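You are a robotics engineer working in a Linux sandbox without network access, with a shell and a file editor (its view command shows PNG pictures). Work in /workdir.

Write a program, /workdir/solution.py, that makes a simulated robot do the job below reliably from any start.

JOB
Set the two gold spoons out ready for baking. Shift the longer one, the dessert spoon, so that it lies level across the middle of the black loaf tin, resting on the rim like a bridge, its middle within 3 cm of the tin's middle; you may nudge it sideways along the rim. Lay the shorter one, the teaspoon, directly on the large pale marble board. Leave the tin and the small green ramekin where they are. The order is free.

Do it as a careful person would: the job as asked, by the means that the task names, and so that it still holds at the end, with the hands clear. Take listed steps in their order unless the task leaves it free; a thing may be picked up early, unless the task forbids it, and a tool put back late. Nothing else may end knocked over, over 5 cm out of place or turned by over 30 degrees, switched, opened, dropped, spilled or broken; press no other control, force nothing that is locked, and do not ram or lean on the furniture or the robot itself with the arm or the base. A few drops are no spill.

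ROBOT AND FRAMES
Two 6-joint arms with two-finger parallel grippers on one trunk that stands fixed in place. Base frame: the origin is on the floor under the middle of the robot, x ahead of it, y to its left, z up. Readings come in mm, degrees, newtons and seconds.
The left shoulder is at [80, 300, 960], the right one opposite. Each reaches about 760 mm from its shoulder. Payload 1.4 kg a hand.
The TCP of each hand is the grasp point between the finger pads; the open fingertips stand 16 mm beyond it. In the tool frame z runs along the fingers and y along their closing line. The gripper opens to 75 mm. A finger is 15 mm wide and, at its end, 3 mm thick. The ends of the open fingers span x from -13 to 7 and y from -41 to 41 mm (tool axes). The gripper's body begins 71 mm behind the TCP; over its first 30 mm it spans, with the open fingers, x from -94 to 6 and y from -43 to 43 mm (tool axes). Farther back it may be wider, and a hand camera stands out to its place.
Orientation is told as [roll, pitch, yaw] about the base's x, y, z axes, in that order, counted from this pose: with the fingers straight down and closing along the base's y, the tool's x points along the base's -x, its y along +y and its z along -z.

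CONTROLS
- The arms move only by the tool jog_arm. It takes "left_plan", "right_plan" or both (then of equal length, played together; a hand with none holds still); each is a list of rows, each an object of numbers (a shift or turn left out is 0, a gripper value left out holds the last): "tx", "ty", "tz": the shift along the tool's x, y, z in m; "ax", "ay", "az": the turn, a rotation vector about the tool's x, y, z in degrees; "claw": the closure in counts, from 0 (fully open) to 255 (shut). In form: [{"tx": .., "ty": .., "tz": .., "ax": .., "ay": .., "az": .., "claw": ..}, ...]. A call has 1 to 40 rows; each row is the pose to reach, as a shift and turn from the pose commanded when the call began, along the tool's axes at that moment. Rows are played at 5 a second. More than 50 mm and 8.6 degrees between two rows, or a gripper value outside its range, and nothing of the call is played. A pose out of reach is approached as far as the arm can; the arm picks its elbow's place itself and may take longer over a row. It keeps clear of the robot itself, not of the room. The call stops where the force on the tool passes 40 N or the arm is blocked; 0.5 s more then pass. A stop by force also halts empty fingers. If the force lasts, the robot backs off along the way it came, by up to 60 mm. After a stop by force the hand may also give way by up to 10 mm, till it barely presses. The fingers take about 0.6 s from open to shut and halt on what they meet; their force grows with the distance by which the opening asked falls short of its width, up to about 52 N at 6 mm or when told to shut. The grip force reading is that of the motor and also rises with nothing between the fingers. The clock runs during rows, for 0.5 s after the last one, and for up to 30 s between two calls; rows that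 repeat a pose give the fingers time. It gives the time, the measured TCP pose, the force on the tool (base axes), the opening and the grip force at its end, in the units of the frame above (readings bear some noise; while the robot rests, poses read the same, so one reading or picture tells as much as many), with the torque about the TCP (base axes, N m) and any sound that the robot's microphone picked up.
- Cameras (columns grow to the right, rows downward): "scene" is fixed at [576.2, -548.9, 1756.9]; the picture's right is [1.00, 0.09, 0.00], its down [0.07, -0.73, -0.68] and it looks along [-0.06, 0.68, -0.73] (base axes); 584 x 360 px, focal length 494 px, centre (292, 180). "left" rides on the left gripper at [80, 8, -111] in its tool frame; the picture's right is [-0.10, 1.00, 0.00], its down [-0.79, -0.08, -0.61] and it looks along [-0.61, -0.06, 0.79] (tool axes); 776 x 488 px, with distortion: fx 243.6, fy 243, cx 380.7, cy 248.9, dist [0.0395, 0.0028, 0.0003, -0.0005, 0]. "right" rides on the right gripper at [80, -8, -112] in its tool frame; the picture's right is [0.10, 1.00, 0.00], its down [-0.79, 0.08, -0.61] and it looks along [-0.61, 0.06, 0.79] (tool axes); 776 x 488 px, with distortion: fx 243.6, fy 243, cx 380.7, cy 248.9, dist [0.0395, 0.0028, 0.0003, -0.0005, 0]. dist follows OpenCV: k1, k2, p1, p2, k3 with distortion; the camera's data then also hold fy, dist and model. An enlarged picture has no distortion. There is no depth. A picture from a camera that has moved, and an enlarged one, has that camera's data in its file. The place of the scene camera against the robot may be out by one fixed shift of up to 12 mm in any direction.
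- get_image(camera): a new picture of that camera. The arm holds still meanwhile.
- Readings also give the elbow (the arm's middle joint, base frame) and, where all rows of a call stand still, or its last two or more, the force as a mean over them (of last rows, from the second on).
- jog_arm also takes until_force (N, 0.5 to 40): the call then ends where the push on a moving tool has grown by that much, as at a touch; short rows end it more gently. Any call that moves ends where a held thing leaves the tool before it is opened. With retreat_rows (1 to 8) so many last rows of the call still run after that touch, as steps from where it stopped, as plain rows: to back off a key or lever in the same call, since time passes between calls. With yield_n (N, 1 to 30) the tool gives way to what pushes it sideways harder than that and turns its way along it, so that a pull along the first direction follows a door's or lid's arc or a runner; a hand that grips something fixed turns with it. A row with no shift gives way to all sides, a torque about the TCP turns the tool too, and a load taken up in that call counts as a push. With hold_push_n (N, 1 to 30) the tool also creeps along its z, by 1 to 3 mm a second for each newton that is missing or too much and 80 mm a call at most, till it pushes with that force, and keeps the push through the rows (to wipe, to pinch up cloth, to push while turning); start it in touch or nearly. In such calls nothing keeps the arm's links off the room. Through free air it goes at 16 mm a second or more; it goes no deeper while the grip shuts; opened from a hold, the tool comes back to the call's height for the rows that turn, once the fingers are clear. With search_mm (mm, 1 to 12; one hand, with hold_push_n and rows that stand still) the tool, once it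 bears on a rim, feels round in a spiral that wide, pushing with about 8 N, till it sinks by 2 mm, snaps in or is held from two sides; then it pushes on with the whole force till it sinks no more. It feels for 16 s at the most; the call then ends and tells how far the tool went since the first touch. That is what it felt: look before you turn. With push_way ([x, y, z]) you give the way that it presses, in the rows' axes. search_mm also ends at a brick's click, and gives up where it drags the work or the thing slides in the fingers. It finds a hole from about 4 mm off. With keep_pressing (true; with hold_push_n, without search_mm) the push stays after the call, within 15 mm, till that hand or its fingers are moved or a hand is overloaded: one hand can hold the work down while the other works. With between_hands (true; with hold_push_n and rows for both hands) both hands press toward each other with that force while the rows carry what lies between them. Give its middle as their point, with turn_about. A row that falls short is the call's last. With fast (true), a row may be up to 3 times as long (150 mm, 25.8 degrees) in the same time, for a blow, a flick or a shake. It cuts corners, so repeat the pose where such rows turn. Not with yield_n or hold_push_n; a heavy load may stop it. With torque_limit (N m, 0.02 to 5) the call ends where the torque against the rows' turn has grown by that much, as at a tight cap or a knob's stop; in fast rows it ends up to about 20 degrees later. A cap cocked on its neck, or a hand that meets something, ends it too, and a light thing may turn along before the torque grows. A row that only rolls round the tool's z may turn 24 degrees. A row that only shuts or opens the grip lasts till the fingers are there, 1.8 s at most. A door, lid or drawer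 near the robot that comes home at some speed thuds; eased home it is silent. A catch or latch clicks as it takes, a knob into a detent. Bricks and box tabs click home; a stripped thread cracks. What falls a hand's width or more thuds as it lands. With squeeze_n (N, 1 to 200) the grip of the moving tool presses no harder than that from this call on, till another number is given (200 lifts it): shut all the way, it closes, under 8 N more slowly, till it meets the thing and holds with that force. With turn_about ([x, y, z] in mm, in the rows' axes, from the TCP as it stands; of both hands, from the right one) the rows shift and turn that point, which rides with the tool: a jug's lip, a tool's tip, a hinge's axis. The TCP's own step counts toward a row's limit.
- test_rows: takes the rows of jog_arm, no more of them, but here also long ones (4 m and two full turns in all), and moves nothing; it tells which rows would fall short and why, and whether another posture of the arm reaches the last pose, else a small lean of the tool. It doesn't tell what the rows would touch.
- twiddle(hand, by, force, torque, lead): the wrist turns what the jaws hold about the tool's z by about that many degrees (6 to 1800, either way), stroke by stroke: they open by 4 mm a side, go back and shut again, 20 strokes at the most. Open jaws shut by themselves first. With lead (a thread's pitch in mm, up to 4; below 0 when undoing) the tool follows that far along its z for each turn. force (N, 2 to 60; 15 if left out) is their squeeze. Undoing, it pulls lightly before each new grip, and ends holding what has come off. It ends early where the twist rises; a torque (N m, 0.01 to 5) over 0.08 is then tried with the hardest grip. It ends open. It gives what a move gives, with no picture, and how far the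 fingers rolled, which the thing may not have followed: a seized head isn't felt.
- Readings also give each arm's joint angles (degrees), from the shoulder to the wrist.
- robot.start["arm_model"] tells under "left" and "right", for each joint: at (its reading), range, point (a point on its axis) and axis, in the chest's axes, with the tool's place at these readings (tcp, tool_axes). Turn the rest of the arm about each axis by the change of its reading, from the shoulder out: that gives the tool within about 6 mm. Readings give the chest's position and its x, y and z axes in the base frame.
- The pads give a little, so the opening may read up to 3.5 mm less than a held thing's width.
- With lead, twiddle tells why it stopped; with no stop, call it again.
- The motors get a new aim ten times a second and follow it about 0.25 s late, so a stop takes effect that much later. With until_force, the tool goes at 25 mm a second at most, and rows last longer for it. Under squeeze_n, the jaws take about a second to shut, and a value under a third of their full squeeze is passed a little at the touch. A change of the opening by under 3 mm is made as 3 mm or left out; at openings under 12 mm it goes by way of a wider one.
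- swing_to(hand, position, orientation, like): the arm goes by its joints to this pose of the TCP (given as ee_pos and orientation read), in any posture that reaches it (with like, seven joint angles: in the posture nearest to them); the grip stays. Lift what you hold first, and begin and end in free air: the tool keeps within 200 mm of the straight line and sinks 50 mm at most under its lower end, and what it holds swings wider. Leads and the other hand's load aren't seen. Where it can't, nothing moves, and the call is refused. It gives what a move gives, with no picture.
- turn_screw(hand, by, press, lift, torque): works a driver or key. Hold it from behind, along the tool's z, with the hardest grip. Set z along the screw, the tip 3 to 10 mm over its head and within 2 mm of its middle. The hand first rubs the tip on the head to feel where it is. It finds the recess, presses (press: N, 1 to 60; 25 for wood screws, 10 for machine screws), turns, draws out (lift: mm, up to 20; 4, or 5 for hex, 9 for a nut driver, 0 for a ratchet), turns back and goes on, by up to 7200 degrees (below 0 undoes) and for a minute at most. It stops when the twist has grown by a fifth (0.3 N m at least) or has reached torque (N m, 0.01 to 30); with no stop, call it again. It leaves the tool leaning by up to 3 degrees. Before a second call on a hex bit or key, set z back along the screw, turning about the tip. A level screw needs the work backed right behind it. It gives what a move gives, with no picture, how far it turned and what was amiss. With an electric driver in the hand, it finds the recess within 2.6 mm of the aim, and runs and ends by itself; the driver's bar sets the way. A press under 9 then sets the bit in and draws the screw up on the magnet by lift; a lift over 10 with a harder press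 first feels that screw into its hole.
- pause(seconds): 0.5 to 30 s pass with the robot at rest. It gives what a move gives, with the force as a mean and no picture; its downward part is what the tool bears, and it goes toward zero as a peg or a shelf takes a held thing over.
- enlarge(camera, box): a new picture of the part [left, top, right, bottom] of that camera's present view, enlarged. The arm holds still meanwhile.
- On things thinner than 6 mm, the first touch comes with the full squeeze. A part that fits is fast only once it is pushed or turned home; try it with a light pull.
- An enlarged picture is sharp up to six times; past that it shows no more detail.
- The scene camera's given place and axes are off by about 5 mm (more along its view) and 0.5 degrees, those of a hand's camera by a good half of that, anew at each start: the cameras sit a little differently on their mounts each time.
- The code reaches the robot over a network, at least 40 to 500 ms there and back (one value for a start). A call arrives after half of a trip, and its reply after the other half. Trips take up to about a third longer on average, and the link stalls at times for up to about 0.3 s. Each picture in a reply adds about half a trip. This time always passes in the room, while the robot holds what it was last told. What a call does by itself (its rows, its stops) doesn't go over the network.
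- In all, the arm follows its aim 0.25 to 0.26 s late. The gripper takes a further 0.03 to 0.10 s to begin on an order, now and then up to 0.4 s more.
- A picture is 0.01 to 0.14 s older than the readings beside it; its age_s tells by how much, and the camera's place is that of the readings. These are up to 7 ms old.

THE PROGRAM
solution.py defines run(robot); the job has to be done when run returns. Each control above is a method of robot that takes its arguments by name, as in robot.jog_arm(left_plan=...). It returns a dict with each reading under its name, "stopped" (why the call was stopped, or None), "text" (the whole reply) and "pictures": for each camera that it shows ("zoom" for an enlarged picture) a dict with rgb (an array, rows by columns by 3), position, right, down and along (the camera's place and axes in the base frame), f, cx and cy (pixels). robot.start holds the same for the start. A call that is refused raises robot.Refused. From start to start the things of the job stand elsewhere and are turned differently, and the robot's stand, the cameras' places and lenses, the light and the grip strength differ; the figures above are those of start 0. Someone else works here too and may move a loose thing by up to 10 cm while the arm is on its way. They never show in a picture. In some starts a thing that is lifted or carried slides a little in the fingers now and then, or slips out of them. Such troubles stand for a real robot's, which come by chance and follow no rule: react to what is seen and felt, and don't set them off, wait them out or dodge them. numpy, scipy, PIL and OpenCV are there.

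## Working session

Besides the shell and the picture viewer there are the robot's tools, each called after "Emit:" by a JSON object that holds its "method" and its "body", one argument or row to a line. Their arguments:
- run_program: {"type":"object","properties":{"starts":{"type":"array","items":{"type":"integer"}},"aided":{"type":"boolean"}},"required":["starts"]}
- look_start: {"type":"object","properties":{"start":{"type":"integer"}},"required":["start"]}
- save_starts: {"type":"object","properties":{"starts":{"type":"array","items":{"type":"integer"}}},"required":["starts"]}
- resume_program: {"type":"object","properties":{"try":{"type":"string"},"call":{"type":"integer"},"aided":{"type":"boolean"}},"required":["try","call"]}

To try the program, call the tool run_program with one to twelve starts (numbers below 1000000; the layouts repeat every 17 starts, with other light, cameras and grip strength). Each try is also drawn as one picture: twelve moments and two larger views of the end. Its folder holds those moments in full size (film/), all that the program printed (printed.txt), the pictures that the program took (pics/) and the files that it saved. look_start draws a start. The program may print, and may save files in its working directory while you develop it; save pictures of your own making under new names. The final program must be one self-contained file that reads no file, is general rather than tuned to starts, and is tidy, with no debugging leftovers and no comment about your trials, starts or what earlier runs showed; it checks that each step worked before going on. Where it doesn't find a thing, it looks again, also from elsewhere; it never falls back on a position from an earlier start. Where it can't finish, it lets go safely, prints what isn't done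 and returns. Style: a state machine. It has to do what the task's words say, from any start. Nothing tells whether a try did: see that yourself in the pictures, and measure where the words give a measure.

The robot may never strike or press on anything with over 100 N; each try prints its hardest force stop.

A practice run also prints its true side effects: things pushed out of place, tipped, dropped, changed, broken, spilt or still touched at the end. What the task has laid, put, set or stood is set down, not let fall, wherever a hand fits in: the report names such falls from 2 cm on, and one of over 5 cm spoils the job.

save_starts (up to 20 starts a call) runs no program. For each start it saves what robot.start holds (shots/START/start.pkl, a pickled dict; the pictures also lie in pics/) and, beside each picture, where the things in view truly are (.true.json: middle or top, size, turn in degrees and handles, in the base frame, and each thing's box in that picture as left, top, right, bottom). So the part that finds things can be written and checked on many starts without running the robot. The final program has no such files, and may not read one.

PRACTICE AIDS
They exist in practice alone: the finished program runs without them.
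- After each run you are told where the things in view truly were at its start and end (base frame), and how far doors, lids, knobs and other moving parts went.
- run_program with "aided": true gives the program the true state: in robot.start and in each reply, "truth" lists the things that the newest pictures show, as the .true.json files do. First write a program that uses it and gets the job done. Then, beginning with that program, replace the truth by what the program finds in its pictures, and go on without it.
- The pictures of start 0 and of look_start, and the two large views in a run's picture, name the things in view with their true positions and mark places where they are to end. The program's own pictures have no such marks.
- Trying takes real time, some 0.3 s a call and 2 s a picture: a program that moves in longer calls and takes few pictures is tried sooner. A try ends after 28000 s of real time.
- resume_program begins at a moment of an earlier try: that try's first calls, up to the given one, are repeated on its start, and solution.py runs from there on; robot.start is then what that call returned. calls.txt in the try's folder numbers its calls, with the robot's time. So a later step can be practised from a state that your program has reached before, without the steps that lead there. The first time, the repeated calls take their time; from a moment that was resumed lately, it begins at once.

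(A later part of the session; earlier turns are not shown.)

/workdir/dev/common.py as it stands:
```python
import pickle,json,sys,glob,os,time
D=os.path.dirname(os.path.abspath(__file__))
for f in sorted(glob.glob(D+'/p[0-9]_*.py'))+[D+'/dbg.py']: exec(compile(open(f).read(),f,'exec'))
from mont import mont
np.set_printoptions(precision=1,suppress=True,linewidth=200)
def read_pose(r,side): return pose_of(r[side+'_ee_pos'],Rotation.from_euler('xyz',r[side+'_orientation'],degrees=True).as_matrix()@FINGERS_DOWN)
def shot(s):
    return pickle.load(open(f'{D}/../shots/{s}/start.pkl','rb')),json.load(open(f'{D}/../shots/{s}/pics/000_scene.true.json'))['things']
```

```bash
cd /workdir/dev; cat p2_vision.py p3_search.py
```

```text
# ----------------------------------------------------------------------------- vision

class View:
    """One picture, from a camera that sits at `mount` on the body `rig`."""

    def __init__(self, picture, rig, mount):
        self.rig, self.mount, self.stated_pose = rig, mount, camera_pose(picture)
        self.focal = np.array([picture["f"], picture.get("fy", picture["f"])], float)
        self.centre = np.array([picture["cx"], picture["cy"]], float)
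        self.distortion = np.asarray(picture.get("dist", np.zeros(5)), float)
        self.rgb = picture["rgb"]
        self.size = np.array(self.rgb.shape[1::-1])
        self.channels = self._colour_channels()

    def _colour_channels(self):
        """How gold, green and dark each pixel is, whatever the light; about 1 on such a thing."""
        log = np.log(cv2.GaussianBlur(self.rgb.astype(np.float32), (0, 0), 0.6) + 12)
        red, blue = log[..., 0] - log[..., 1], log[..., 2] - log[..., 1]
        bright = (self.rgb[..., 1] >= np.percentile(self.rgb[..., 1], 55)) & (np.abs(blue) < 0.3)
        red, blue = red - np.median(red[bright]), blue - np.median(blue[bright])
        gold = np.minimum(-blue, 2 * red - blue) - 2 * np.maximum(red - 0.35, 0)
        dark = (np.median(log[..., 1][bright]) - log[..., 1]) / 0.7
        return {"gold": np.clip(gold / 0.9, 0, 1),
                "green": np.clip(np.minimum(-red, 0.03 - blue) / 0.1, 0, 1) * (gold < 0.35),
                "dark": dark,
                "black": np.clip(dark - 0.3, 0, 1) * np.clip(3 - 10 * red, 0, 1)}

    @property
    def camera(self):
        return self.rig.pose @ self.mount

    @property
    def eye(self):
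        return self.camera[:3, 3]

    def _local(self, points):
        camera = self.camera
        return (points - camera[:3, 3]) @ camera[:3, :3]

    def project(self, points):
        local = self._local(points)
        x, y = np.moveaxis(local[..., :2] / np.maximum(local[..., 2:], 1.0), -1, 0)
        k1, k2, p1, p2, k3 = self.distortion
        r2 = np.minimum(x * x + y * y, 9.0)
        radial = 1 + r2 * (k1 + r2 * (k2 + r2 * k3))
        return self.centre + self.focal * np.stack([x * radial + 2 * p1 * x * y + p2 * (r2 + 2 * x * x),
                                                    y * radial + 2 * p2 * x * y + p1 * (r2 + 2 * y * y)], -1)

    def frames(self, points, margin=4):
        pixels = self.project(points)
        inside = (pixels > margin) & (pixels < self.size - 1 - margin)
        return inside.all(-1) & (self._local(points)[..., 2] > 15)

    def sample(self, colour, pixels):
        indices = np.moveaxis(pixels[..., ::-1], -1, 0) - 0.5
        return map_coordinates(self.channels[colour], indices, order=1, mode="nearest")

    def colour_at(self, colour, points):
        return self.sample(colour, self.project(points)) * self.frames(points, 0)


def camera_pose(picture):
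    axes = np.column_stack([picture["right"], picture["down"], picture["along"]])
    return pose_of(picture["position"], Rotation.from_matrix(axes).as_matrix())


class Camera:
    """The robot's camera of that name, which sits at `mount` on the body `rig`."""

    def __init__(self, robot, name, rig, mount):
        self.robot, self.name, self.rig, self.mount = robot, name, rig, mount
        self.whole = None

    def view(self):
        self.whole = View(self.robot.get_image(camera=self.name)["pictures"][self.name], self.rig, self.mount)
        return self.whole

    def close_up(self, points):
        """An enlargement of the part of the last view that holds the points."""
        size, pixels = self.whole.size, self.whole.project(points)
        half = size / 2 * np.clip(((np.ptp(pixels, axis=0) + 24) / size).max(), 1 / 5, 1)
        centre = np.clip((pixels.min(0) + pixels.max(0)) / 2, half, size - half)
        box = np.rint(np.r_[centre - half, centre + half]).astype(int).tolist()
        picture = self.robot.enlarge(camera=self.name, box=box)["pictures"]["zoom"]
        return View(picture, self.rig, self.mount @ inverse(self.whole.stated_pose) @ camera_pose(picture))


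class Outline:
    """Points on a body's visible outline in one view, and the edges found near them."""

    def __init__(self, view, body, others, search):
        self.view, self.body = view, body
        found = [self._match(*self._visible(body.parts, others, body.colour), body.colour, search)]
        if body.mouth is not None:
            found.append(self._match(*self._visible([body.mouth], others, None), "dark", search))
        self.points, self.normals, self.edges, self.weights = map(np.concatenate, zip(*found))

    def _visible(self, parts, others, colour):
        """Samples the parts' outline wherever nothing hides it and no such colour lies behind it."""
        view, body = self.view, self.body
        eye = body.local(view.eye)
        points, outward = [], []
        for part in parts:
            edges = part.outline(eye)
            along = edges[:, 1] - edges[:, 0]
            side = unit(np.cross(along, edges[:, 0] - eye))
            side *= np.sign(((edges[:, 0] - part.points.mean(0)) * side).sum(1))[:, None]
            angles = np.linalg.norm(unit(edges[:, 1] - eye) - unit(edges[:, 0] - eye), axis=1)
            ends = np.r_[0, np.cumsum(angles * view.focal[0])]
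            places = np.arange(2, ends[-1], max(4, ends[-1] / 220))
            index = np.searchsorted(ends, places) - 1
            share = (places - ends[index]) / (ends[index + 1] - ends[index])
            points.append(edges[index, 0] + along[index] * share[:, None])
            outward.append(side[index])
        points, outward = np.vstack(points), np.vstack(outward) @ body.pose[:3, :3].T
        world = apply(body.pose, points)
        pixel = np.linalg.norm(world - view.eye, axis=1, keepdims=True) / view.focal[0]
        keep = view.frames(world)
        if body.mouth is not None:
            keep &= points[:, 2] > 10  # The foot is lost in its shadow.
        if colour is None:  # Only the near side of a mouth, seen from above, makes a clear edge.
            sight = unit(world - view.eye)
            keep &= (outward[:, 2] < 0.1) & (sight[:, 2] < -0.12)
        for other in {body, *others} - ({body} if colour is None else set()):
            for offset in (2.5,) if other is body else (-3.0, 3.0):
                targets = (world + outward * pixel * offset)[keep]
                keep[keep] = ~other.hides(view.eye, targets, np.inf if other.colour == colour else 0.999)
        if body.colour != "gold":  # A spoon may lie here that has not been found yet.
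            keep &= np.max([view.colour_at("gold", world + outward * pixel * offset) for offset in (-3, 3)], 0) < 0.4
        world, outward = world[keep], outward[keep]
        pixels = view.project(world)
        tangents = view.project(world + 0.05 * unit(np.cross(outward, world - view.eye))) - pixels
        normals = unit(tangents[:, ::-1] * [1, -1])
        normals *= np.sign(((view.project(world + 0.05 * outward) - pixels) * normals).sum(1))[:, None]
        return points[keep], pixels, normals

    def _match(self, points, pixels, normals, colour, search):
        """Looks up to `search` pixels along each normal for the place where the colour ends."""
        offsets = np.arange(-search - 4, search + 4.1, 0.5)
        lines = pixels[:, None] + offsets[:, None] * normals[:, None]
        tangents = normals[:, None, ::-1] * [1, -1]
        profile = np.mean([self.view.sample(colour, lines + side * tangents) for side in (-1.5, 0, 1.5)], 0)
        drop = -7 * gaussian_filter1d(profile, 2.0, axis=1, order=1, mode="nearest")
        peaks = (drop >= np.roll(drop, 1, 1)) & (drop >= np.roll(drop, -1, 1))
        nearness = np.exp(-0.5 * (offsets / search) ** 2) * (np.abs(offsets) <= search)
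        best = np.clip((drop * peaks * nearness).argmax(1), 1, len(offsets) - 2)
        before, peak, after = (drop[np.arange(len(best)), best + k] for k in (-1, 0, 1))
        curvature = np.minimum(before - 2 * peak + after, -1e-6)
        offset = offsets[best] + np.clip(0.25 * (before - after) / curvature, -0.5, 0.5)
        weights = np.clip((peak - 0.08) / 0.3, 0, 1) * (np.abs(offset) <= search)
        return points, normals, pixels + offset[:, None] * normals, weights

    def misses(self):
        pixels = self.view.project(apply(self.body.pose, self.points))
        return ((pixels - self.edges) * self.normals).sum(1)

    def agreeing(self):
        return (np.abs(self.misses()) < 2) & (self.weights > 0.05)


def fit(sightings, freedom, searches):
    """Moves bodies until their outlines lie on the edges in the pictures.

    sightings: (view, body, bodies that may hide it). freedom: for each body that may
    move, how far (three shifts, three turns) it is likely to. Returns the share of
    each sighting's outline that agrees, and the number of its points.
    """
    bodies = list(freedom)
    origins = [body.pose for body in bodies]
    stiffness = np.concatenate([1 / np.maximum(freedom[body], 1e-6) ** 2 for body in bodies])
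    for search in searches:
        outlines = [Outline(*sighting, search) for sighting in sightings]
        for tolerance in (search, search / 2, search / 3):
            normal = np.diag(stiffness)
            gradient = stiffness * np.concatenate([difference(b.pose, o) for b, o in zip(bodies, origins)])
            for outline in outlines:
                world, miss = apply(outline.body.pose, outline.points), outline.misses()
                pixels = outline.view.project(world)
                slope = np.stack([((outline.view.project(world + 0.01 * axis) - pixels) * outline.normals).sum(1)
                                  for axis in np.eye(3)], 1) / 0.01
                jacobian = np.zeros((len(world), 6 * len(bodies)))
                for k, body in enumerate(bodies):
                    sign = int(body is outline.body) - int(body is outline.view.rig)
                    jacobian[:, 6 * k:6 * k + 6] = sign * np.c_[slope, np.cross(world - body.position, slope)]
                scale = max(tolerance, 1.2)
                weights = outline.weights / (1 + (miss / scale) ** 2) ** 2 / (2 * scale) ** 2
                normal += jacobian.T @ (jacobian * weights[:, None])
                gradient += jacobian.T @ (miss * weights)
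            for body, step in zip(bodies, np.linalg.solve(normal, -gradient).reshape(-1, 6)):
                body.pose = stepped(body.pose, step)
    return [agreement(*sighting) for sighting in sightings]


def agreement(view, body, others):
    good = Outline(view, body, others, 4).agreeing()
    return good.sum() / max(len(good), 1), len(good)


def shows(view, spoon, others):
    """Whether there is gold along the spoon's handle, as far as that is in sight."""
    handle = apply(spoon.pose, np.linspace([spoon.neck, 0, 2], [spoon.length / 2 - 8, 0, 2], 30))
    seen = view.frames(handle) & ~np.any([body.hides(view.eye, handle) for body in others if body is not spoon], 0)
    return ((view.colour_at("gold", handle[seen]) > 0.2).sum() + 2) / (seen.sum() + 2)


def freedom_of(xy=0.0, z=0.0, lean=0.0, yaw=0.0):
    return np.array([xy, xy, z, lean * DEG, lean * DEG, yaw * DEG])


# ----------------------------------------------------------------------------- search

WORKSPACE_MIDDLE = np.array([620.0, 0.0, 925.0])  # Before the robot, at about the height of a worktop.
WORKSPACE_HALF_SIZE = (380, 520)
CELL = 2.0
SURE, PLAUSIBLE = 0.72, 0.5  # Shares of an outline that agree with a picture.


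def grid(half_size):
    """Level points around the origin; the first index runs along x."""
    x, y = np.meshgrid(*(np.arange(-half, half + 1, CELL) for half in half_size), indexing="ij")
    return np.stack([x, y, 0 * x], -1)


def along_sight(view, points, z):
    """Where the lines of sight through the points meet the level z."""
    return view.eye + (points - view.eye) * np.expand_dims((z - view.eye[2]) / (points[..., 2] - view.eye[2]), -1)


def likely_poses(view, body, level, yaws):
    """The few upright poses at a level in which the body best covers its colour, edge on edge."""
    middle = np.r_[WORKSPACE_MIDDLE[:2], level]
    places = middle + grid(WORKSPACE_HALF_SIZE)
    tops = places + body.height * UP
    fill = view.colour_at("black" if body.colour == "dark" else body.colour, tops)
    slope = np.gradient(cv2.GaussianBlur(view.colour_at(body.colour, tops), (0, 0), 1))
    slope /= np.hypot(*slope) + 0.15
    if body.colour != "gold":
        slope *= maximum_filter(view.colour_at("gold", tops), 5) < 0.3
    edges = -np.gradient(slope[0], axis=0) - np.gradient(slope[1], axis=1)  # Sums to the slope round a patch.
    reach = int((body.length / 2 + 10) / CELL)

    def template(yaw):
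        masks = []
        for part in body.parts if body.mouth is None else (body.parts[0], body.mouth):
            seen = along_sight(view, apply(flat_pose(middle, yaw), part.points), level + body.height)
            corners = cv2.convexHull(np.rint((seen - middle)[:, 1::-1] / CELL + reach).astype(np.int32))
            masks.append(cv2.fillConvexPoly(np.zeros((2 * reach + 1,) * 2, np.float32), corners, 1))
        return sum(masks)

    evidence = 2 * edges / np.hypot(*np.gradient(template(0))).sum() + 0.5 * fill / template(0).sum()
    best, best_yaw = np.zeros_like(evidence), np.zeros_like(evidence)
    for yaw in yaws:
        score = cv2.filter2D(evidence, -1, template(yaw), borderType=cv2.BORDER_CONSTANT)
        best, best_yaw = np.maximum(score, best), np.where(score > best, yaw, best_yaw)
    peaks = np.argwhere((best == maximum_filter(best, 15)) & (best > 0.3))
    peaks = sorted(map(tuple, peaks), key=lambda peak: -best[peak])[:4]
    return [flat_pose(places[peak], best_yaw[peak]) for peak in peaks]


def level_poses(view, worktop, spoon, guess):
    """The spoon as seen in `guess`, on each level that could bear it."""
    board = worktop.board.position[2]
    levels = np.array([board - Board.THICKNESS, board, board + Vessel.FLOOR, worktop.ramekin.top, worktop.tin.top])
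    middles = along_sight(view, guess[:3, 3] + spoon.THICKNESS * UP, levels + spoon.THICKNESS)
    poses = pose_of(middles - spoon.THICKNESS * UP, guess[:3, :3])
    return poses[worktop.bears(spoon, poses, 2.5)]


def leaning_poses(view, worktop, spoon, guess):
    """The spoon as seen in `guess`, with one end up on something."""
    bowl = np.array([spoon.bowl_middle, 0, spoon.THICKNESS])
    seen = apply(guess, bowl[None])[0]
    height, slant = combinations(np.arange(-14, 100, 5), np.arange(-0.9, 1, 0.12)).T
    along = unit(guess[:3, 0] + np.outer(slant, unit(seen - view.eye)))
    across = unit(np.cross(UP, along))
    rotations = np.stack([along, across, np.cross(along, across)], -1)
    poses = pose_of(along_sight(view, seen, worktop.board.position[2] + height) - rotations @ bowl, rotations)
    return poses[worktop.bears(spoon, poses, 4.5) & (np.abs(along[:, 2]) > 0.09)]


def frame_evidence(shade, shown, span, length):
    """At each cell: signs of two edges along the second index, `span` apart, with no edge between them."""
    def mean(image, across, along):
        return cv2.blur(image, (along, across))

    def most(image, across):
        return cv2.dilate(image, np.ones((across, 1)))

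    half = int(span / 2 / CELL)
    step = np.abs(mean(np.gradient(shade, axis=0) * shown, 1, 21))
    crest = (step - mean(step, 9, 1)) * (step == most(step, 5))
    line = mean(most(np.clip(crest / 0.011, 0, 1), 3) * shown, 1, int(length / CELL))
    inside = most(line, 2 * half - 7) + 2 * mean(line, 2 * half - 7, 1)
    side = np.minimum((line + 0.045) / (mean(shown, 1, int(length / CELL)) + 0.15), 0.7)
    return np.roll(side, half, 0) + np.roll(side, -half, 0) - inside


def fit_board(view, worktop, others):
    """Finds the rectangle under the vessels that has straight edges all round and none inside."""
    board = worktop.board
    middle = np.mean([vessel.position for vessel in worktop.vessels], axis=0)
    cells = grid((420, 420))
    coarse = middle + cells[::3, ::3]
    hidden = np.any([body.hides(view.eye, coarse.reshape(-1, 3)) for body in others], axis=0)
    hidden = maximum_filter(hidden.reshape(coarse.shape[:2]) | ~view.frames(coarse), 3)
    shown = cv2.resize(np.float32(~hidden), cells.shape[:2])
    shade = cv2.GaussianBlur(view.colour_at("dark", middle + cells), (0, 0), 0.7)
    feet = np.vstack([apply(vessel.pose, vessel.ring(vessel.width / 4, 0)) for vessel in worktop.vessels])
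    best = -np.inf
    for yaw in np.arange(0, 180, 1.0):
        frame = flat_pose(middle, yaw * DEG)
        matrix = cv2.getRotationMatrix2D((len(cells) // 2,) * 2, -yaw, 1)
        turned, valid = (cv2.warpAffine(image, matrix, image.shape) for image in (shade, shown))
        score = frame_evidence(turned, valid, board.length, board.width) \
            + frame_evidence(turned.T, valid.T, board.width, board.length).T
        spread = np.abs(cells[:, :1, :1] - apply(inverse(frame), feet)).max(1)
        score[~np.outer(spread[:, 0] < board.length / 2, spread[:, 1] < board.width / 2)] = -np.inf
        peak = np.unravel_index(score.argmax(), score.shape)
        if score[peak] > best:
            best, board.pose = score[peak], frame @ pose_of(cells[peak])
    return best / 4


class Survey:
    """A search for all the things, which may go on from one camera to the next."""

    def __init__(self, worktop, hands):
        self.worktop, self.hands = worktop, hands
        self.found = []

    @property
    def missing(self):
        worktop = self.worktop
        return [thing for thing in (*worktop.vessels, worktop.board, *worktop.spoons) if thing not in self.found]

    @property
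    def landmarks(self):
        return [thing for thing in self.worktop.things if thing in self.found]

    def search(self, camera):
        """Looks for what is missing. Each thing is needed to find the later ones, but for the spoons."""
        view = camera.view()
        for thing in self.missing:
            if self.find_board(camera) if thing is self.worktop.board else self.find(thing, view, camera):
                self.found.append(thing)
            elif thing not in self.worktop.spoons:
                break

    def find_board(self, camera):
        worktop = self.worktop
        view = camera.close_up(np.vstack([vessel.position + ellipse(270, 270, 0) for vessel in worktop.vessels]))
        return self.noted(worktop.board, fit_board(view, worktop, self.landmarks + [hand.shadow() for hand in self.hands])) > 0.15

    def noted(self, thing, value):
        return value

    def find(self, thing, view, camera):
        """Tries the likely places of a thing in turn, and leaves it where its outline agrees best."""
        others = [body for body in self.landmarks + self.hands if body is not thing]
        best, best_pose = PLAUSIBLE, None
        known_pose = thing.pose
        for near, poses, freedom in self._trials(thing, view, camera):
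            for thing.pose in poses:
                reach = np.clip(5 * near.focal[0] / np.linalg.norm(thing.position - near.eye), 4, 16)
                (share, count), = fit([(near, thing, others)], {thing: freedom}, np.geomspace(reach, 3, 5))
                share = self.noted(thing, share * count / (count + 10))
                if share > best:
                    best, best_pose = share, thing.pose
            if best >= SURE:
                break
        thing.pose = known_pose if best_pose is None else best_pose
        return best_pose is not None

    def _trials(self, thing, view, camera):
        """Close views with poses to start a fit from and its freedom; the more likely ones first."""
        worktop = self.worktop
        if thing is worktop.tin:
            level, yaws, freedom = WORKSPACE_MIDDLE[2], np.arange(0, 180, 2.5), freedom_of(xy=20, z=20, yaw=4)
        elif thing is worktop.ramekin:
            level, yaws, freedom = worktop.tin.position[2], np.zeros(1), freedom_of(xy=10)
        else:
            level, yaws, freedom = worktop.ramekin.top, np.arange(0, 360, 4), freedom_of(xy=6, yaw=4)
        for guess in likely_poses(view, thing, level, yaws * DEG):
            near = camera.close_up(apply(guess, np.vstack([part.points for part in thing.parts])))
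            if thing in worktop.vessels:
                yield near, [guess], freedom
            else:
                yield near, level_poses(view, worktop, thing, guess), freedom
                yield near, leaning_poses(view, worktop, thing, guess), freedom + freedom_of(z=2, lean=3)
```

```bash
cd /workdir/dev; cat p4_arm.py p5_plan.py
```

```text
# ------------------------------------------------------------------------------- arms

FULL_OPENING, WORKING_OPENING = 75.0, 20.0
FINGER_CORNER = np.array([6.5, 0.0, 16.0])  # The lowest point of a finger that leans forward.


def finger_parts(opening):
    """Both fingertips, then both finger roots, in the tool frame."""
    def section(sign, z, x_from, x_to, thickness, relief):
        return combinations([x_from, x_to], sign * (opening / 2 + np.array([relief, thickness])), [z])

    tip, waist, root = (16, -5, 6.5, 2.6, 0), (-12, -27, 6.9, 7.9, 0.4), (-54, -60, 6.1, 26, 1.2)
    return [Convex(section(sign, *a), section(sign, *b))
            for a, b in ((tip, waist), (waist, root)) for sign in (-1, 1)]


def palm_parts(opening):
    """The fingers' carriers, the gripper's body and its motor."""
    half = opening / 2 + 27
    return [Convex(combinations([-88, 6.5], [-half, half], [-71, -53])),
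            Convex(combinations([-94, 6.5], [-45, 45], [-101, -69])),
            Convex(ellipse(30, 30, -101, -44, 8), ellipse(30, 30, -195, -44, 8))]


def camera_parts(mount):
    """The camera's housing and its stalk."""
    square = combinations([0], [-5, 5], [-5, 5])
    return [Convex(apply(mount, combinations([-11, 11], [-11, 11], [-22, 0]))),
            Convex(square + [-15, 0, -112], square + apply(mount, -11 * UP[None]))]


HAND_SKIN = wireframe(finger_parts(WORKING_OPENING) + palm_parts(WORKING_OPENING), 8)
FINGERTIPS = combinations([-5, 6.5], [-WORKING_OPENING / 2 - 2, WORKING_OPENING / 2 + 2], [16])


def tool_rotation(heading, tilt):
    """Fingers that lean from straight down toward `heading` by `tilt`, closing level."""
    return about(UP, heading) @ about(LEFT, -tilt) @ FINGERS_DOWN


class Arm:
    """What an arm can reach: a pivot, three joints in one upright plane, and a swing and a roll."""
    SHOULDER_OFFSET, UPPER_ARM, FOREARM, WRIST_LINK = 20.0, 264.0, 252.3, 74.0
    ELBOW_STRAIGHT = 13.8 * DEG
    WRIST = np.array([-44.0, 0.0, -166.5])

    def __init__(self, start, side):
        model = start["arm_model"][side]
        chest = pose_of(start["chest position"], np.transpose(start["chest axes"]))
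        pivot, shoulder = apply(chest, np.array(model["point"][:2], float))
        self.pivot = np.r_[pivot[:2], shoulder[2]]
        self.ranges = np.radians(model["range"])[[1, 3, 4, 5, 6]]
        self.ranges[1, 0] = self.ELBOW_STRAIGHT + 20 * DEG

    def solve(self, poses):
        """The joint angles from the shoulder out, and the places of shoulder, elbow and wrist joints."""
        wrist = poses[..., :3, :3] @ self.WRIST + poses[..., :3, 3]
        outward = unit((wrist - self.pivot) * (AHEAD + LEFT))
        sideways = np.cross(UP, outward)
        x, fingers = poses[..., :3, 0], poses[..., :3, 2]

        def dot(a, b):
            return (a * b).sum(-1)

        def direction(pitch):
            return np.sin(pitch)[..., None] * outward + np.cos(pitch)[..., None] * UP

        link_pitch = np.arctan2(dot(fingers, outward), fingers[..., 2]) % (2 * np.pi)
        shoulder = self.pivot + self.SHOULDER_OFFSET * outward
        forearm_end = wrist - self.WRIST_LINK * direction(link_pitch)
        span = forearm_end - shoulder
        bend = np.arccos(np.clip((dot(span, span) - self.UPPER_ARM ** 2 - self.FOREARM ** 2)
                                 / (2 * self.UPPER_ARM * self.FOREARM), -1, 1))
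        lift = np.arctan2(dot(span, outward), span[..., 2]) \
            - np.arctan2(self.FOREARM * np.sin(bend), self.UPPER_ARM + self.FOREARM * np.cos(bend))
        elbow = bend + self.ELBOW_STRAIGHT
        swing_axis = direction(link_pitch + np.pi / 2)
        roll = np.arctan2(dot(np.cross(swing_axis, x), fingers), dot(swing_axis, x))
        angles = np.stack([lift, elbow, link_pitch - lift - elbow, np.arccos(dot(fingers, sideways)), roll], -1)
        return angles, [shoulder, shoulder + self.UPPER_ARM * direction(lift), forearm_end, wrist]

    def slack(self, poses):
        """How far the tightest joint stays from its limit; negative where a pose is out of reach."""
        angles = self.solve(poses)[0]
        return np.minimum(angles - self.ranges[:, 0], self.ranges[:, 1] - angles).min(-1)


class Setback(Exception):
    """A step did not go as planned."""


class Hand(Body):
    """A gripper. Its pose is the arm's reading, corrected by what its camera last saw."""
    PLAY = np.array([0.65, 0.3, 0.22]) * DEG  # How far friction lets shoulder, elbow and wrist trail their command.

    def __init__(self, robot, side):
        super().__init__(side)
        self.robot, self.arm = robot, Arm(robot.start, side)
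        self.reading = self.pose
        self._take(robot.start)
        self.home = self.reading
        self.camera = Camera(robot, side, self, self._find_mount(robot.start["pictures"][side]))
        self.skin = np.vstack([HAND_SKIN, wireframe(camera_parts(self.camera.mount), 8)])
        self.trail = np.zeros(3)
        self.handicap = 0.0  # Grows with each setback, so that the other hand gets a turn.

    def _take(self, reply):
        rotation = Rotation.from_euler("xyz", reply[f"{self.name}_orientation"], degrees=True)
        error = self.error
        self.reading = pose_of(reply[f"{self.name}_ee_pos"], rotation.as_matrix() @ FINGERS_DOWN)
        self.pose = stepped(self.reading, error)
        self.opening = reply[f"{self.name}_grip_width"]
        self.parts = finger_parts(self.opening) + palm_parts(self.opening)

    def _find_mount(self, picture):
        """The camera's pose in the tool frame, refined by where the fingers show in its picture."""
        camera = Body("camera", pose=inverse(self.reading) @ camera_pose(picture))
        fingers, palm = Body("fingers", parts=self.parts[:4]), Body("palm", parts=self.parts[4:])
        fit([(View(picture, camera, pose_of()), fingers, [palm])],
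            {camera: freedom_of(3, 3, 0.3, 0.3)}, (12, 8, 5, 3, 3))
        return camera.pose

    def shadow(self):
        """The hand and its arm, drawn generously, as what they may hide from the scene camera."""
        joints = [*self.arm.solve(self.reading)[1], apply(self.reading, np.array([[-44.0, 0, -60]]))[0]]
        ball = 58 * unit(combinations(*[(-1, 0, 1)] * 3))
        links = [Convex(self.local(a + ball), self.local(b + ball)) for a, b in itertools.pairwise(joints)]
        return Body(self.name, parts=self.parts + links, pose=self.pose)

    @property
    def error(self):
        return difference(self.pose, self.reading)

    def as_read(self, poses):
        """What the arm would read with the hand at these poses."""
        return pose_of(poses[..., :3, 3] - self.error[:3], turn(-self.error[3:]) @ poses[..., :3, :3])

    def slack(self, poses):
        return self.arm.slack(self.as_read(poses))

    def _play(self, rows, **options):
        reply = self.robot.jog_arm(**{f"{self.name}_plan": rows}, **options)
        self._take(reply)
        if reply["stopped"]:
            self.trail = np.zeros(3)
            raise Setback(f"the {self.name} arm {reply['stopped']}")

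    def move(self, target, pace=30.0):
        """Goes straight to the target by about `pace` mm a row, leading each joint that reverses by its play."""
        shift, angle = np.linalg.norm(difference(target, self.pose).reshape(2, 3), axis=1)
        path = self.as_read(between(self.pose, target, min(int(max(shift, 300 * angle) / pace), 39) + 2))
        angles, joints = self.arm.solve(path)
        rows, trail = [], self.trail
        for row in range(1, len(path)):
            trail = np.clip(trail + 7 * (angles[row] - angles[row - 1])[:3], -self.PLAY, self.PLAY)
            axis = unit(np.cross(UP, joints[0][row] - self.arm.pivot))
            lead = sum(extra * np.r_[np.cross(axis, path[row, :3, 3] - joint[row]), axis]
                       for extra, joint in zip(trail - self.trail, joints))
            shift, angle = difference(stepped(path[row], lead), self.reading).reshape(2, 3) @ self.reading[:3, :3]
            rows.append(dict(zip(("tx", "ty", "tz", "ax", "ay", "az"), np.r_[shift / 1000, angle / DEG].tolist())))
        self._play(rows)
        self.trail = np.clip(trail + (angles[-1] - self.arm.solve(self.reading)[0])[:3], -self.PLAY, self.PLAY)
        if distance(self.pose, target) > 35:
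            raise Setback(f"the {self.name} arm fell short")

    def settle(self, target, tolerance=1.2, tries=4):
        """Takes up what the soft joints leave of the way to the target."""
        for _ in range(tries):
            if np.abs(difference(target, self.pose) * [1, 1, 1, 50, 50, 50]).max() < tolerance:
                break
            self.move(target, pace=8)

    def creep(self, target, stride=15.0, **settling):
        """Follows the straight line to the target closely, in short calls."""
        for pose in between(self.pose, target, int(distance(self.pose, target) / stride) + 2)[1:]:
            self.move(pose, pace=6)
        self.settle(target, **settling)

    def open_to(self, opening, **options):
        self._play([{"claw": round(255 * (1 - opening / FULL_OPENING))}] * 3, **options)

    def register(self, things):
        """Finds the hand's pose among the things from a new picture; returns the view and what agrees with it."""
        view, start = self.camera.view(), self.pose
        sightings = [(view, thing, things + [self]) for thing in things]
        best = None
        for offset in sorted(combinations(*[(-30, 0, 30)] * 2, [0]), key=np.linalg.norm):
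            self.pose = shifted(start, view.camera[:3, :3] @ offset)
            fit(sightings, {self: freedom_of(15, 15, 4, 4)}, (40, 30, 22, 16, 10, 6))
            shares, counts = np.transpose(fit(sightings, {self: freedom_of(3, 3, 1, 1)}, (6, 4, 3)))
            overall = shares @ np.sqrt(counts) / (np.sqrt(counts).sum() + 1)
            if best is None or overall > best[0]:
                best = overall, self.pose, [thing for thing, *seen in zip(things, shares, counts) if seen[0] < 0.4 and seen[1] > 40]
            if overall >= SURE:
                break
        overall, self.pose, strays = best
        self.dbg = overall, shares, counts, offset
        if overall < 0.4:
            self.pose = start
            raise Setback(f"the {self.name} camera does not show the things as expected")
        return view, strays


# --------------------------------------------------------------------------- planning

HOVER = 22.0  # Height over the grip from which the fingers come straight in.
PINCH_DEPTH, NUDGE_DEPTH = 5.0, 9.0  # How far the fingertips reach below the handle.


@dataclass
class Plan:
    hand: Hand
    spoon: Spoon
    grip: np.ndarray  # The hand's pose in the spoon's frame.
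    goal: np.ndarray  # The spoon's pose at the end.
    cost: float
    sliding: bool = False


def shortfall(value, least, ample):
    """A cost that is 0 from `ample` on, 4 at `least` and infinite below that."""
    return np.where(value < least, np.inf, 4 * np.maximum((ample - value) / (ample - least), 0) ** 2)


def cheapest(costs, least, surcharge):
    """Index and total of the smallest costs + surcharge(indices) under `least`, asking for few surcharges."""
    order = np.argsort(costs)
    best = None
    for first in range(0, len(order), 500):
        batch = order[first:first + 500]
        if costs[batch[0]] >= least:
            break
        totals = costs[batch] + surcharge(batch)
        if totals.min() < least:
            best, least = batch[totals.argmin()], totals.min()
    return best, least


def landed(worktop, poses):
    """Hand poses, raised where the fingertips would be below the floor."""
    tips = apply(poses, FINGERTIPS)
    rise = np.maximum((worktop.floor(tips) - tips[..., 2]).max(-1), 0)
    return shifted(poses, rise[..., None] * UP)


def way_out(spoon, pose):
    """The upward direction in which fingers at this pose come off the handle without touching it."""
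    direction = unit(np.cross(spoon.pose[:3, 0], pose[:3, 1]))
    return direction * np.sign(direction[2])


def clearance(worktop, hand, poses, spoon=None):
    """The hand's distance from everything but `spoon`. The fingertips may touch the floor."""
    points = apply(poses, hand.skin)
    over_floor = (points[..., 2] - worktop.floor(points))[..., hand.skin[:, 2] < -10]
    return np.minimum(worktop.gap(points, spoon).min(-1), over_floor.min(-1))


def reach_cost(hand, poses):
    """For having the hand at these poses and just over them."""
    return shortfall(np.minimum(hand.slack(poses), hand.slack(shifted(poses, HOVER * UP))) / DEG, 2.5, 10)


def grips_on(spoon, depth, rolls):
    """Hand poses in the spoon's frame with the fingers astride the handle, and their costs."""
    balance = -0.05 * spoon.length
    facing, tilt, roll, along = combinations(
        (0, np.pi), np.arange(2, 70, 3) * DEG, np.multiply(rolls, DEG),
        np.arange(spoon.neck + 12, spoon.length / 2 - 15, 6)).T
    upright = tool_rotation(facing, tilt)
    position = -upright @ [0.5, 0, 12]
    position[:, 2] = -depth - (upright @ FINGER_CORNER)[:, 2]
    unrolled = pose_of(position + np.outer(along, AHEAD), upright)
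    costs = ((tilt / DEG - 30) / 18) ** 2 + (roll / DEG / 12) ** 2 + ((along - balance) / 15) ** 2
    costs += shortfall(spoon.bowl_gap(apply(spoon.pose @ unrolled, HAND_SKIN[HAND_SKIN[:, 2] > -60])).min(-1), 3, 7)
    return pose_of(rotation=about(AHEAD, roll)) @ unrolled, costs


def choose(worktop, hands, spoon, grips, grip_costs, goals, goal_costs):
    """The cheapest hand, grip and goal that are within reach and clear at both ends."""
    best = None
    starts = landed(worktop, spoon.pose @ grips)
    grip_costs = np.where(distance(starts, spoon.pose @ grips) > PINCH_DEPTH + 1, np.inf, grip_costs)
    for hand in hands:
        def cost_at(poses):
            poses = landed(worktop, poses)
            costs = reach_cost(hand, poses)
            within = np.isfinite(costs)
            costs[within] += shortfall(clearance(worktop, hand, poses[within], spoon), 4, 13)
            return costs

        costs = grip_costs + reach_cost(hand, starts)
        usable = np.argsort(costs)[:min(np.isfinite(costs).sum(), 300)]
        costs = grip_costs[usable] + hand.handicap + cost_at(starts[usable])
        pair, cost = cheapest(np.add.outer(costs, goal_costs).ravel(), best.cost if best else np.inf,
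                              lambda pairs: cost_at(goals[pairs % len(goals)] @ grips[usable[pairs // len(goals)]]))
        if pair is not None:
            best = Plan(hand, spoon, grips[usable[pair // len(goals)]], goals[pair % len(goals)], cost)
    return best


def bridge_pose(tin, spoon, side, offset=0.0):
    """The spoon square across the tin, its bowl on the rim and its handle toward the tin's side * y."""
    across = -(tin.width - tin.rim) / 2 - spoon.bowl_middle
    return tin.pose @ flat_pose([offset, side * across, tin.height], side * np.pi / 2)


def bridges(tin, spoon):
    """Whether the spoon lies level across the tin, anywhere along it."""
    placed = inverse(tin.pose) @ spoon.pose
    return (abs(placed[2, 3] - tin.height) < 4 and abs(placed[2, 0]) < 4 * DEG and abs(placed[0, 0]) < np.sin(20 * DEG)
            and abs(placed[1, 3]) < 16 and abs(placed[0, 3]) < tin.length / 2 - 15)


def in_place(worktop, spoon):
    if spoon is worktop.dessert_spoon:
        return bridges(worktop.tin, spoon) and np.hypot(*worktop.tin.local(spoon.position)[:2]) < 20
    heights = worktop.board.local(apply(spoon.pose, spoon.underside))[:, 2]
    return np.abs(heights).max() < 5 and worktop.board.inset(apply(spoon.pose, spoon.skin)).min() > 0


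def make_plan(worktop, hands, spoon):
    if spoon is worktop.dessert_spoon and bridges(worktop.tin, spoon):
        return plan_nudge(worktop, hands)
    return plan_carry(worktop, hands, spoon, *grips_on(spoon, PINCH_DEPTH, range(-28, 29, 7)))


def plan_nudge(worktop, hands):
    """Sliding the dessert spoon along the rim, as near to the tin's middle as a hand can follow."""
    tin, spoon = worktop.tin, worktop.dessert_spoon
    side = np.sign(spoon.pose[:3, 0] @ tin.pose[:3, 1])
    start = tin.local(spoon.position)[0]
    offsets = np.arange(0, max(abs(start) - 10, 1), 5)
    goals = np.array([bridge_pose(tin, spoon, side, np.sign(start) * offset) for offset in offsets])
    costs = (np.minimum(offsets, 20) / 7) ** 2 + np.maximum(offsets - 15, 0)
    plan = choose(worktop, hands, spoon, *grips_on(spoon, NUDGE_DEPTH, range(-54, 55, 6)), goals, costs)
    return plan and replace(plan, sliding=True)


def plan_carry(worktop, hands, spoon, grips, grip_costs):
    if spoon is worktop.teaspoon:
        goals, costs = board_places(worktop, spoon)
    else:
        goals, costs = np.array([bridge_pose(worktop.tin, spoon, side) for side in (-1, 1)]), 0
    costs = costs + (wrapped(yaw_of(goals) - yaw_of(spoon.pose)) / (35 * DEG)) ** 2 + distance(goals, spoon.pose) / 100
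    usable = np.isfinite(costs)
    return choose(worktop, hands, spoon, grips, grip_costs, goals[usable], costs[usable])


def board_places(worktop, spoon):
    """Poses of the spoon flat on the board, and costs that grow near an edge or another thing."""
    board = worktop.board
    x, y, yaw = combinations(np.arange(-188, 189, 8), np.arange(-132, 133, 12),
                             yaw_of(spoon.pose) - yaw_of(board.pose) + np.arange(-60, 61, 12) * DEG).T
    places = board.pose @ flat_pose(np.c_[x, y, 0 * x], yaw)
    points = apply(places, spoon.skin[::4])
    free = np.min([-vessel.inset(points) for vessel in worktop.vessels] + [worktop.gap(points, spoon)], axis=0)
    return places, 2 * shortfall(board.inset(points).min(-1), 14, 50) + shortfall(free.min(-1), 7, 28)


def route(worktop, hand, target, margin, held=None):
    """Two poses, over the hand and over the target and as low as can be, with a clear way between them."""
    if held is not None:
        load = apply(inverse(hand.pose) @ held.pose, held.skin)
    for rise, drop in sorted(itertools.product(range(0, 130, 6), repeat=2), key=lambda pair: 2 * pair[0] + pair[1]):
        path = between(shifted(hand.pose, rise * UP), shifted(target, drop * UP), 16)
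        if hand.slack(path[1:]).min() < 0:
            continue
        if held is not None:
            points = apply(path, load)
            if min(worktop.gap(points, held).min(), (points[..., 2] - worktop.floor(points)).min()) < margin:
                continue
        if clearance(worktop, hand, path, held).min() >= margin:
            return path[0], path[-1]
    raise Setback("there is no clear way")
```

```bash
cd /workdir/dev; cat p6_job.py hook.py dbg.py fr.py
```

```text
# ---------------------------------------------------------------------------- the job

class State(enum.Enum):
    SURVEY = enum.auto()
    LOOK_AGAIN = enum.auto()
    CHOOSE = enum.auto()
    APPROACH = enum.auto()
    STRADDLE = enum.auto()
    NUDGE = enum.auto()
    PICK_UP = enum.auto()
    CARRY = enum.auto()
    SET_DOWN = enum.auto()
    LET_GO = enum.auto()
    WITHDRAW = enum.auto()
    FINISHED = enum.auto()


AFTER_SETBACK = {
    State.SURVEY: State.SURVEY,
    State.LOOK_AGAIN: State.WITHDRAW,
    State.CHOOSE: State.FINISHED,
    State.APPROACH: State.WITHDRAW,
    State.STRADDLE: State.LET_GO,
    State.NUDGE: State.LET_GO,
    State.PICK_UP: State.LET_GO,
    State.CARRY: State.SET_DOWN,
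    State.SET_DOWN: State.LET_GO,
    State.LET_GO: State.WITHDRAW,
    State.WITHDRAW: State.WITHDRAW,
}
ATTEMPTS_PER_SPOON, SETBACKS_IN_ALL = 6, 20


class Job:
    """The state machine. Each state is the method of its name, which returns the next state."""

    def __init__(self, robot):
        self.robot = robot
        self.worktop = Worktop()
        self.hands = [Hand(robot, side) for side in ("left", "right")]
        self.scene = Camera(robot, "scene", Body("room"), camera_pose(robot.start["pictures"]["scene"]))
        self.seen = Survey(self.worktop, self.hands)
        self.attempts = dict.fromkeys(self.worktop.spoons, 0)
        self.vantages = []
        self.hand = self.plan = None
        self.held = None  # The spoon's pose in the tool frame, while it goes with the hand.

    def run(self):
        state, setbacks = State.SURVEY, 0
        while state is not State.FINISHED:
            try:
                state = getattr(self, state.name.lower())()
            except (Setback, self.robot.Refused) as trouble:
                print(f"{state.name}: {trouble}")
                setbacks += 1
                state = AFTER_SETBACK[state]
                if setbacks >= SETBACKS_IN_ALL and state in (State.SURVEY, State.WITHDRAW):
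                    state = State.FINISHED
        self.report()

    def report(self):
        for spoon, place in zip(self.worktop.spoons, ("across the middle of the tin", "on the board")):
            if spoon not in self.seen.found:
                print(f"Not done: the {spoon.name} was not seen {place}.")
            elif not in_place(self.worktop, spoon):
                print(f"Not done: the {spoon.name} does not lie {place}.")
            else:
                print(f"Done: the {spoon.name} lies {place}.")

    # States

    def survey(self):
        """Finds everything afresh. This is also the check of the work so far."""
        self.seen = Survey(self.worktop, self.hands)
        self.seen.search(self.scene)
        if not self.seen.missing:
            return State.CHOOSE
        places = [body.position for body in self.seen.missing + self.worktop.vessels if body.position.any()]
        places += [WORKSPACE_MIDDLE + side * 150 * LEFT for side in (-1, 1)]
        self.vantages = [place for k, place in enumerate(places)
                         if all(np.linalg.norm(place - earlier) > 80 for earlier in places[:k])]
        return State.LOOK_AGAIN

    def look_again(self):
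        """Takes a hand to where something may be: that changes what its arm hides, and brings its camera near."""
        place = self.vantages.pop(0)
        self.hand = hand = min(self.hands, key=lambda hand: np.linalg.norm(place - hand.arm.pivot))
        outward = (place - hand.arm.pivot) * (AHEAD + LEFT)
        position = hand.arm.pivot + unit(outward) * min(np.linalg.norm(outward) - 50, 430)
        self.go_to_lookout(pose_of(position, tool_rotation(np.arctan2(outward[1], outward[0]), 10 * DEG)))
        self.seen.search(self.scene)
        if self.seen.missing:
            if self.seen.landmarks:
                hand.register(self.seen.landmarks)
            self.seen.search(hand.camera)
        self.park()
        return State.LOOK_AGAIN if self.seen.missing and self.vantages else State.CHOOSE

    def choose(self):
        for spoon in self.worktop.spoons:
            if spoon in self.seen.found and not in_place(self.worktop, spoon) \
                    and self.attempts[spoon] < ATTEMPTS_PER_SPOON:
                self.plan = make_plan(self.worktop, self.hands, spoon)
                if self.plan is not None:
                    self.attempts[spoon] += 1
                    self.hand = self.plan.hand
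                    return State.APPROACH
                print(f"No hand can get at the {spoon.name}.")
        return State.FINISHED

    def approach(self):
        """Brings the hand's camera over the spoon, and plans again with what that shows."""
        hand, spoon = self.hand, self.plan.spoon
        hand.open_to(WORKING_OPENING)
        self.go_to_lookout(self.grip_pose())
        view, strays = hand.register(self.seen.landmarks)
        if strays == [spoon] and self.seen.find(spoon, view, hand.camera):
            strays = []
        if strays:
            raise Setback(f"the {strays[0].name} is not where it was")
        plan = make_plan(self.worktop, [hand], spoon)
        if plan is None:
            hand.handicap += 20
            raise Setback(f"the {hand.name} hand cannot get at the {spoon.name}")
        self.plan = plan
        return State.STRADDLE

    def straddle(self):
        """Lowers the open fingers to either side of the handle."""
        hand = self.hand
        for pose in route(self.worktop, hand, shifted(self.grip_pose(HOVER), 12 * UP), 15):
            hand.move(pose, pace=20)
        hand.creep(self.grip_pose(HOVER), tolerance=2)
        self.locate()
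        hand.settle(self.grip_pose(HOVER))
        hand.creep(self.grip_pose(), stride=12, tries=2)
        self.locate()
        hand.settle(self.grip_pose(), tries=2)
        return State.NUDGE if self.plan.sliding else State.PICK_UP

    def nudge(self):
        """Slides the spoon along the rim between loose fingers, so that nothing presses on the tin."""
        plan, hand = self.plan, self.hand
        hand.open_to(12)
        hand.creep(plan.goal @ plan.grip)
        plan.spoon.pose = plan.goal
        if abs(plan.grip[2, 1]) < np.sin(20 * DEG):
            hand.open_to(0, squeeze_n=8)  # A light pinch sets it square.
        return State.LET_GO

    def pick_up(self):
        plan, hand = self.plan, self.hand
        hand.open_to(0, squeeze_n=20)
        if not 2 < hand.opening < 14:
            raise Setback(f"the fingers missed the {plan.spoon.name}")
        self.held = inverse(hand.pose) @ plan.spoon.pose
        return State.CARRY

    def carry(self):
        """Takes the spoon over its place, as low as the things in between allow."""
        plan, hand = self.plan, self.hand
        up, over = route(self.worktop, hand, landed(self.worktop, plan.goal @ plan.grip), 9, plan.spoon)
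        hand.creep(up, tolerance=2)
        self.locate()
        hand.creep(over, stride=30, tolerance=2)
        self.locate()
        return State.SET_DOWN

    def set_down(self):
        """Lowers the spoon, if it is still held, onto what lies under it."""
        hand, spoon = self.hand, self.plan.spoon
        spoon.pose = hand.pose @ self.held
        if hand.opening > 2:
            underside = apply(spoon.pose, spoon.underside)
            height = (underside[:, 2] - self.worktop.surface(underside)).min()
            hand.creep(landed(self.worktop, shifted(hand.pose, -height * UP)), tries=2)
            spoon.pose = hand.pose @ self.held
        return State.LET_GO

    def let_go(self):
        hand, self.held = self.hand, None
        hand.open_to(WORKING_OPENING, squeeze_n=200)
        hand.creep(shifted(hand.pose, HOVER * way_out(self.plan.spoon, hand.pose)), stride=12, tolerance=4)
        return State.WITHDRAW

    def withdraw(self):
        hand = self.hand
        if distance(hand.reading, hand.home) > 60 and hand.position[2] < self.cruising_height - 25:
            lookout = self.lookout(hand.pose)
            for pose in (*route(self.worktop, hand, lookout, 12), lookout):
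                hand.move(pose, pace=20)
        self.park()
        return State.SURVEY

    # Poses and moves that the states share

    @property
    def cruising_height(self):
        tin = self.worktop.tin
        return (tin.position[2] or WORKSPACE_MIDDLE[2]) + tin.height + 85

    def ready_pose(self):
        """Over the hand's home and drawn in, clear of the worktop."""
        hand = self.hand
        outward = unit((hand.home[:3, 3] - hand.arm.pivot) * (AHEAD + LEFT))
        position = (hand.arm.pivot + 230 * outward) * (AHEAD + LEFT) + self.cruising_height * UP
        return pose_of(position, tool_rotation(np.arctan2(outward[1], outward[0]), 25 * DEG))

    def lookout(self, pose):
        """A pose over and before the given one, leaning as far as the wrist needs it to."""
        outward = unit((pose[:3, 3] - self.hand.arm.pivot) * (AHEAD + LEFT))
        shift = (self.cruising_height - pose[2, 3]) * (UP - 0.6 * outward)
        poses = stepped(pose, np.array([np.r_[shift, lean * DEG * np.cross(outward, UP)] for lean in range(0, 40, 3)]))
        return poses[np.minimum(self.hand.slack(poses), 8 * DEG).argmax()]

    def grip_pose(self, height=0.0):
        pose = landed(self.worktop, self.plan.spoon.pose @ self.plan.grip)
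        return shifted(pose, height * way_out(self.plan.spoon, pose))

    def go_to_lookout(self, pose):
        self.hand.move(self.ready_pose())
        self.hand.move(self.lookout(pose))

    def park(self):
        hand = self.hand
        hand.pose = hand.reading
        if distance(hand.pose, hand.home) > 60:
            hand.move(self.ready_pose())
            hand.move(hand.home)

    def locate(self):
        """Refines the poses of hand and spoon from a new picture, and checks that the spoon is there."""
        hand, spoon, things = self.hand, self.plan.spoon, self.seen.landmarks
        view = hand.camera.view()
        sightings = [(view, thing, things + [hand]) for thing in things]
        if self.held is None:
            fit(sightings, {hand: freedom_of(3, 3, 1, 1)}, (16, 10, 6))
            r = fit(sightings, {hand: freedom_of(3, 3, 1, 1), spoon: freedom_of(1.5, 0.5, 0.5, 1)}, (6, 4, 3))
        else:
            spoon.pose = hand.pose @ self.held
            r = fit([s for s in sightings if s[1] is not spoon], {hand: freedom_of(1, 1, 0.5, 0.5)}, (12, 8, 5, 3))
            spoon.pose = hand.pose @ self.held
            r += fit([(view, spoon, things + [hand])], {spoon: freedom_of(4, 1, 2, 2)}, (16, 10, 6, 4))
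            self.held = inverse(hand.pose) @ spoon.pose
        self.dbg = r, shows(view, spoon, things + [hand])
        if shows(view, spoon, things + [hand]) < 0.3:
            raise Setback(f"the {spoon.name} is not where it should be")


def run(robot):
    Job(robot).run()

# DEV HOOKS
import pickle,time
np.set_printoptions(precision=1,suppress=True,linewidth=200)
LOG=[]; TR=open('trace.txt','w')
def tr(*a): print(*a,file=TR,flush=True)
def _wrap():
    play=Hand._play
    def _play(self,rows,**o):
        try: return play(self,rows,**o)
        finally:
            r=self.last
            tr('   jog',r['t'],self.name[0],len(rows),'pos',self.position,'w',self.opening,'F',np.array(r[self.name+'_force']),r['stopped'] or '', 'SHORT' if 'out of reach' in r['text'] else '', [l for l in r['text'].splitlines() if 'sound' in l.lower() or 'hear' in l.lower()] or '')
    Hand._play=_play
    take=Hand._take
    def _take(self,r): self.last=r; take(self,r)
    Hand._take=_take
    mv=Hand.move
    def move(self,t,**k):
        d=distance(t,self.pose); mv(self,t,**k); e=difference(self.pose,t); tr('        miss',e[:3],e[3:]/DEG,'of',round(d))
    Hand.move=move
    def snap(tag,view,T,h,scale=1.5):
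        cv2.imwrite(f'look{len(LOG):02}_{tag}.jpg',overlay(view,T,T+h,scale)); LOG.append(0)
    loc=Job.locate
    def locate(self,*a,**k):
        try: return loc(self,*a,**k)
        finally:
            h=self.hand; e=h.error; sp=self.plan.spoon; g=inverse(sp.pose)@h.pose; d=difference(g,self.plan.grip); r,sh=self.dbg
            tr(' LOOK',len(LOG),'err',e[:3],e[3:]/DEG,'grip off',d[:3],d[3:]/DEG,*[f'{x:.2f}/{n}' for x,n in r],f'shows {sh:.2f}','spoon',sp.position,round(yaw_of(sp.pose)/DEG,1))
            snap('loc',h.camera.whole,self.seen.landmarks,[h])
    Job.locate=locate
    reg=Hand.register
    def register(self,things):
        try: return reg(self,things)
        finally:
            e=self.error; o,s,c,off=self.dbg
            tr(' REG',len(LOG),'err',e[:3],e[3:]/DEG,f'{o:.2f}',*[f'{x:.2f}/{n:.0f}' for x,n in zip(s,c)],off[:2]); snap('reg',self.camera.whole,things,[self])
    Hand.register=register
    def noted(self,th,v): self.notes=getattr(self,'notes',{}); self.notes.setdefault(th.name[:3],[]).append(round(float(v),2)); return v
    Survey.noted=noted
    se=Survey.search
    def search(self,cam):
        se(self,cam); w=self.worktop
        tr(' SEARCH',len(LOG),cam.name,self.notes); self.notes={}
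        for b in self.found: tr('  FOUND',b.name,*b.position.round(1),round(yaw_of(b.pose)/DEG,1),round(np.arcsin(b.pose[2,0])/DEG,1))
        v=cam.whole; im=overlay(v,self.landmarks,self.landmarks+self.hands,2)
        if w.board in self.found: cv2.polylines(im,[(v.project(apply(w.board.pose,np.array([[220,165,0],[220,-165,0],[-220,-165,0],[-220,165,0.]])))*2).astype(np.int32)],True,(0,255,0),1)
        cv2.imwrite(f'look{len(LOG):02}_search.jpg',im); LOG.append(0)
    Survey.search=search
    for st in State:
        n=st.name.lower()
        if hasattr(Job,n):
            def mk(f,n):
                def g(self):
                    tr('STATE',n,'call',len(self.robot.calls)-1); t=time.process_time(); r=f(self); p=self.plan
                    if n in('choose','approach') and p and r is not State.FINISHED:
                        z=p.grip[:3,2]; tr(f"  plan {p.spoon.name} {p.hand.name} cost {p.cost:.1f} tilt {np.degrees(np.arcsin(z[0])):.0f} roll {np.degrees(np.arctan2(z[1],-z[2])):.0f} along {(p.grip@[.5,0,12,1])[0]:.0f} goal",p.goal[:3,3],round(yaw_of(p.goal)/DEG),'margin',round(self.worktop.board.inset(apply(p.goal,p.spoon.skin)).min()))
                    if time.process_time()-t>2: tr(f'  cpu {time.process_time()-t:.1f}')
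                    return r
                return g
            setattr(Job,n,mk(getattr(Job,n),n))
_wrap()
_run=run
class Spy:
    def __init__(s,r): s.r=r; s.start=r.start; s.Refused=r.Refused; s.calls=[('start',{},r.start)]
    def __getattr__(s,n):
        def f(**k):
            r=getattr(s.r,n)(**k); s.calls.append((n,k,r)); return r
        return f
def run(robot):
    s=Spy(robot)
    try: _run(s)
    finally: pickle.dump(s.calls,open('log.pkl','wb'))
def overlay(view,bodies,others=None,scale=1):
    im=cv2.resize(view.rgb[...,::-1].copy(),None,fx=scale,fy=scale,interpolation=cv2.INTER_CUBIC)
    for b in bodies:
        o=Outline(view,b,bodies if others is None else others,4)
        if not len(o.points): continue
        px=view.project(apply(b.pose,o.points)); good=o.agreeing()
        for p,g in zip(px,good):
            cv2.circle(im,(int((p[0]*scale-.5)*16),int((p[1]*scale-.5)*16)),14,(255,255,0) if g else (0,0,255),-1,cv2.LINE_AA,4)
    return im
def true_top(truth,top=None):
    T={o['name']:o for o in truth}; top=top or Worktop()
    for b,dy in zip(top.things,(0,0,-90,-90)):
        if b.name in T: o=T[b.name]; b.pose=flat_pose(list(o['centre'][:2])+[o['foot_top_z'][0]],(o['yaw']+dy)*DEG)
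    o=T['marble pastry board']; top.board.pose=flat_pose(list(o['centre'][:2])+[o['foot_top_z'][1]],(o['yaw']+90)*DEG)
    return top
from common import *
def series(run):
    L=pickle.load(open(f'../runs/{run}/log.pkl','rb')); st=L[0][2]; out={}
    for side in('left','right'):
        arm=Arm(st,side); cmd=read_pose(st,side); rows=[]
        def Q(p):
            a,P=arm.solve(p); w=P[3]-arm.pivot; return np.r_[np.arctan2(w[1],w[0]),a]/DEG
        for n,k,r in L[1:]:
            if n=='jog_arm' and side+'_plan' in k:
                path=[]
                for w in k[side+'_plan']:
                    c=cmd@pose_of([1000*w.get(x,0) for x in('tx','ty','tz')],turn(np.radians([w.get(x,0) for x in('ax','ay','az')]))); path.append(Q(c))
                cmd=c
                if r['stopped']: cmd=read_pose(r,side)
                rows.append((np.array(path),Q(read_pose(r,side)),r[side+'_ee_pos']))
        out[side]=rows
    return out
if __name__=='__main__':
    np.set_printoptions(precision=2)
    R=series(sys.argv[1])[sys.argv[2]]; pc=R[0][0][-1]; pm=R[0][1]
    for p,m,x in R:
        print('dcmd',(p[-1]-pc).round(2),'dmeas',(m-pm).round(2),'cmd-meas',(p[-1]-m).round(2)); pc,pm=p[-1],m
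```

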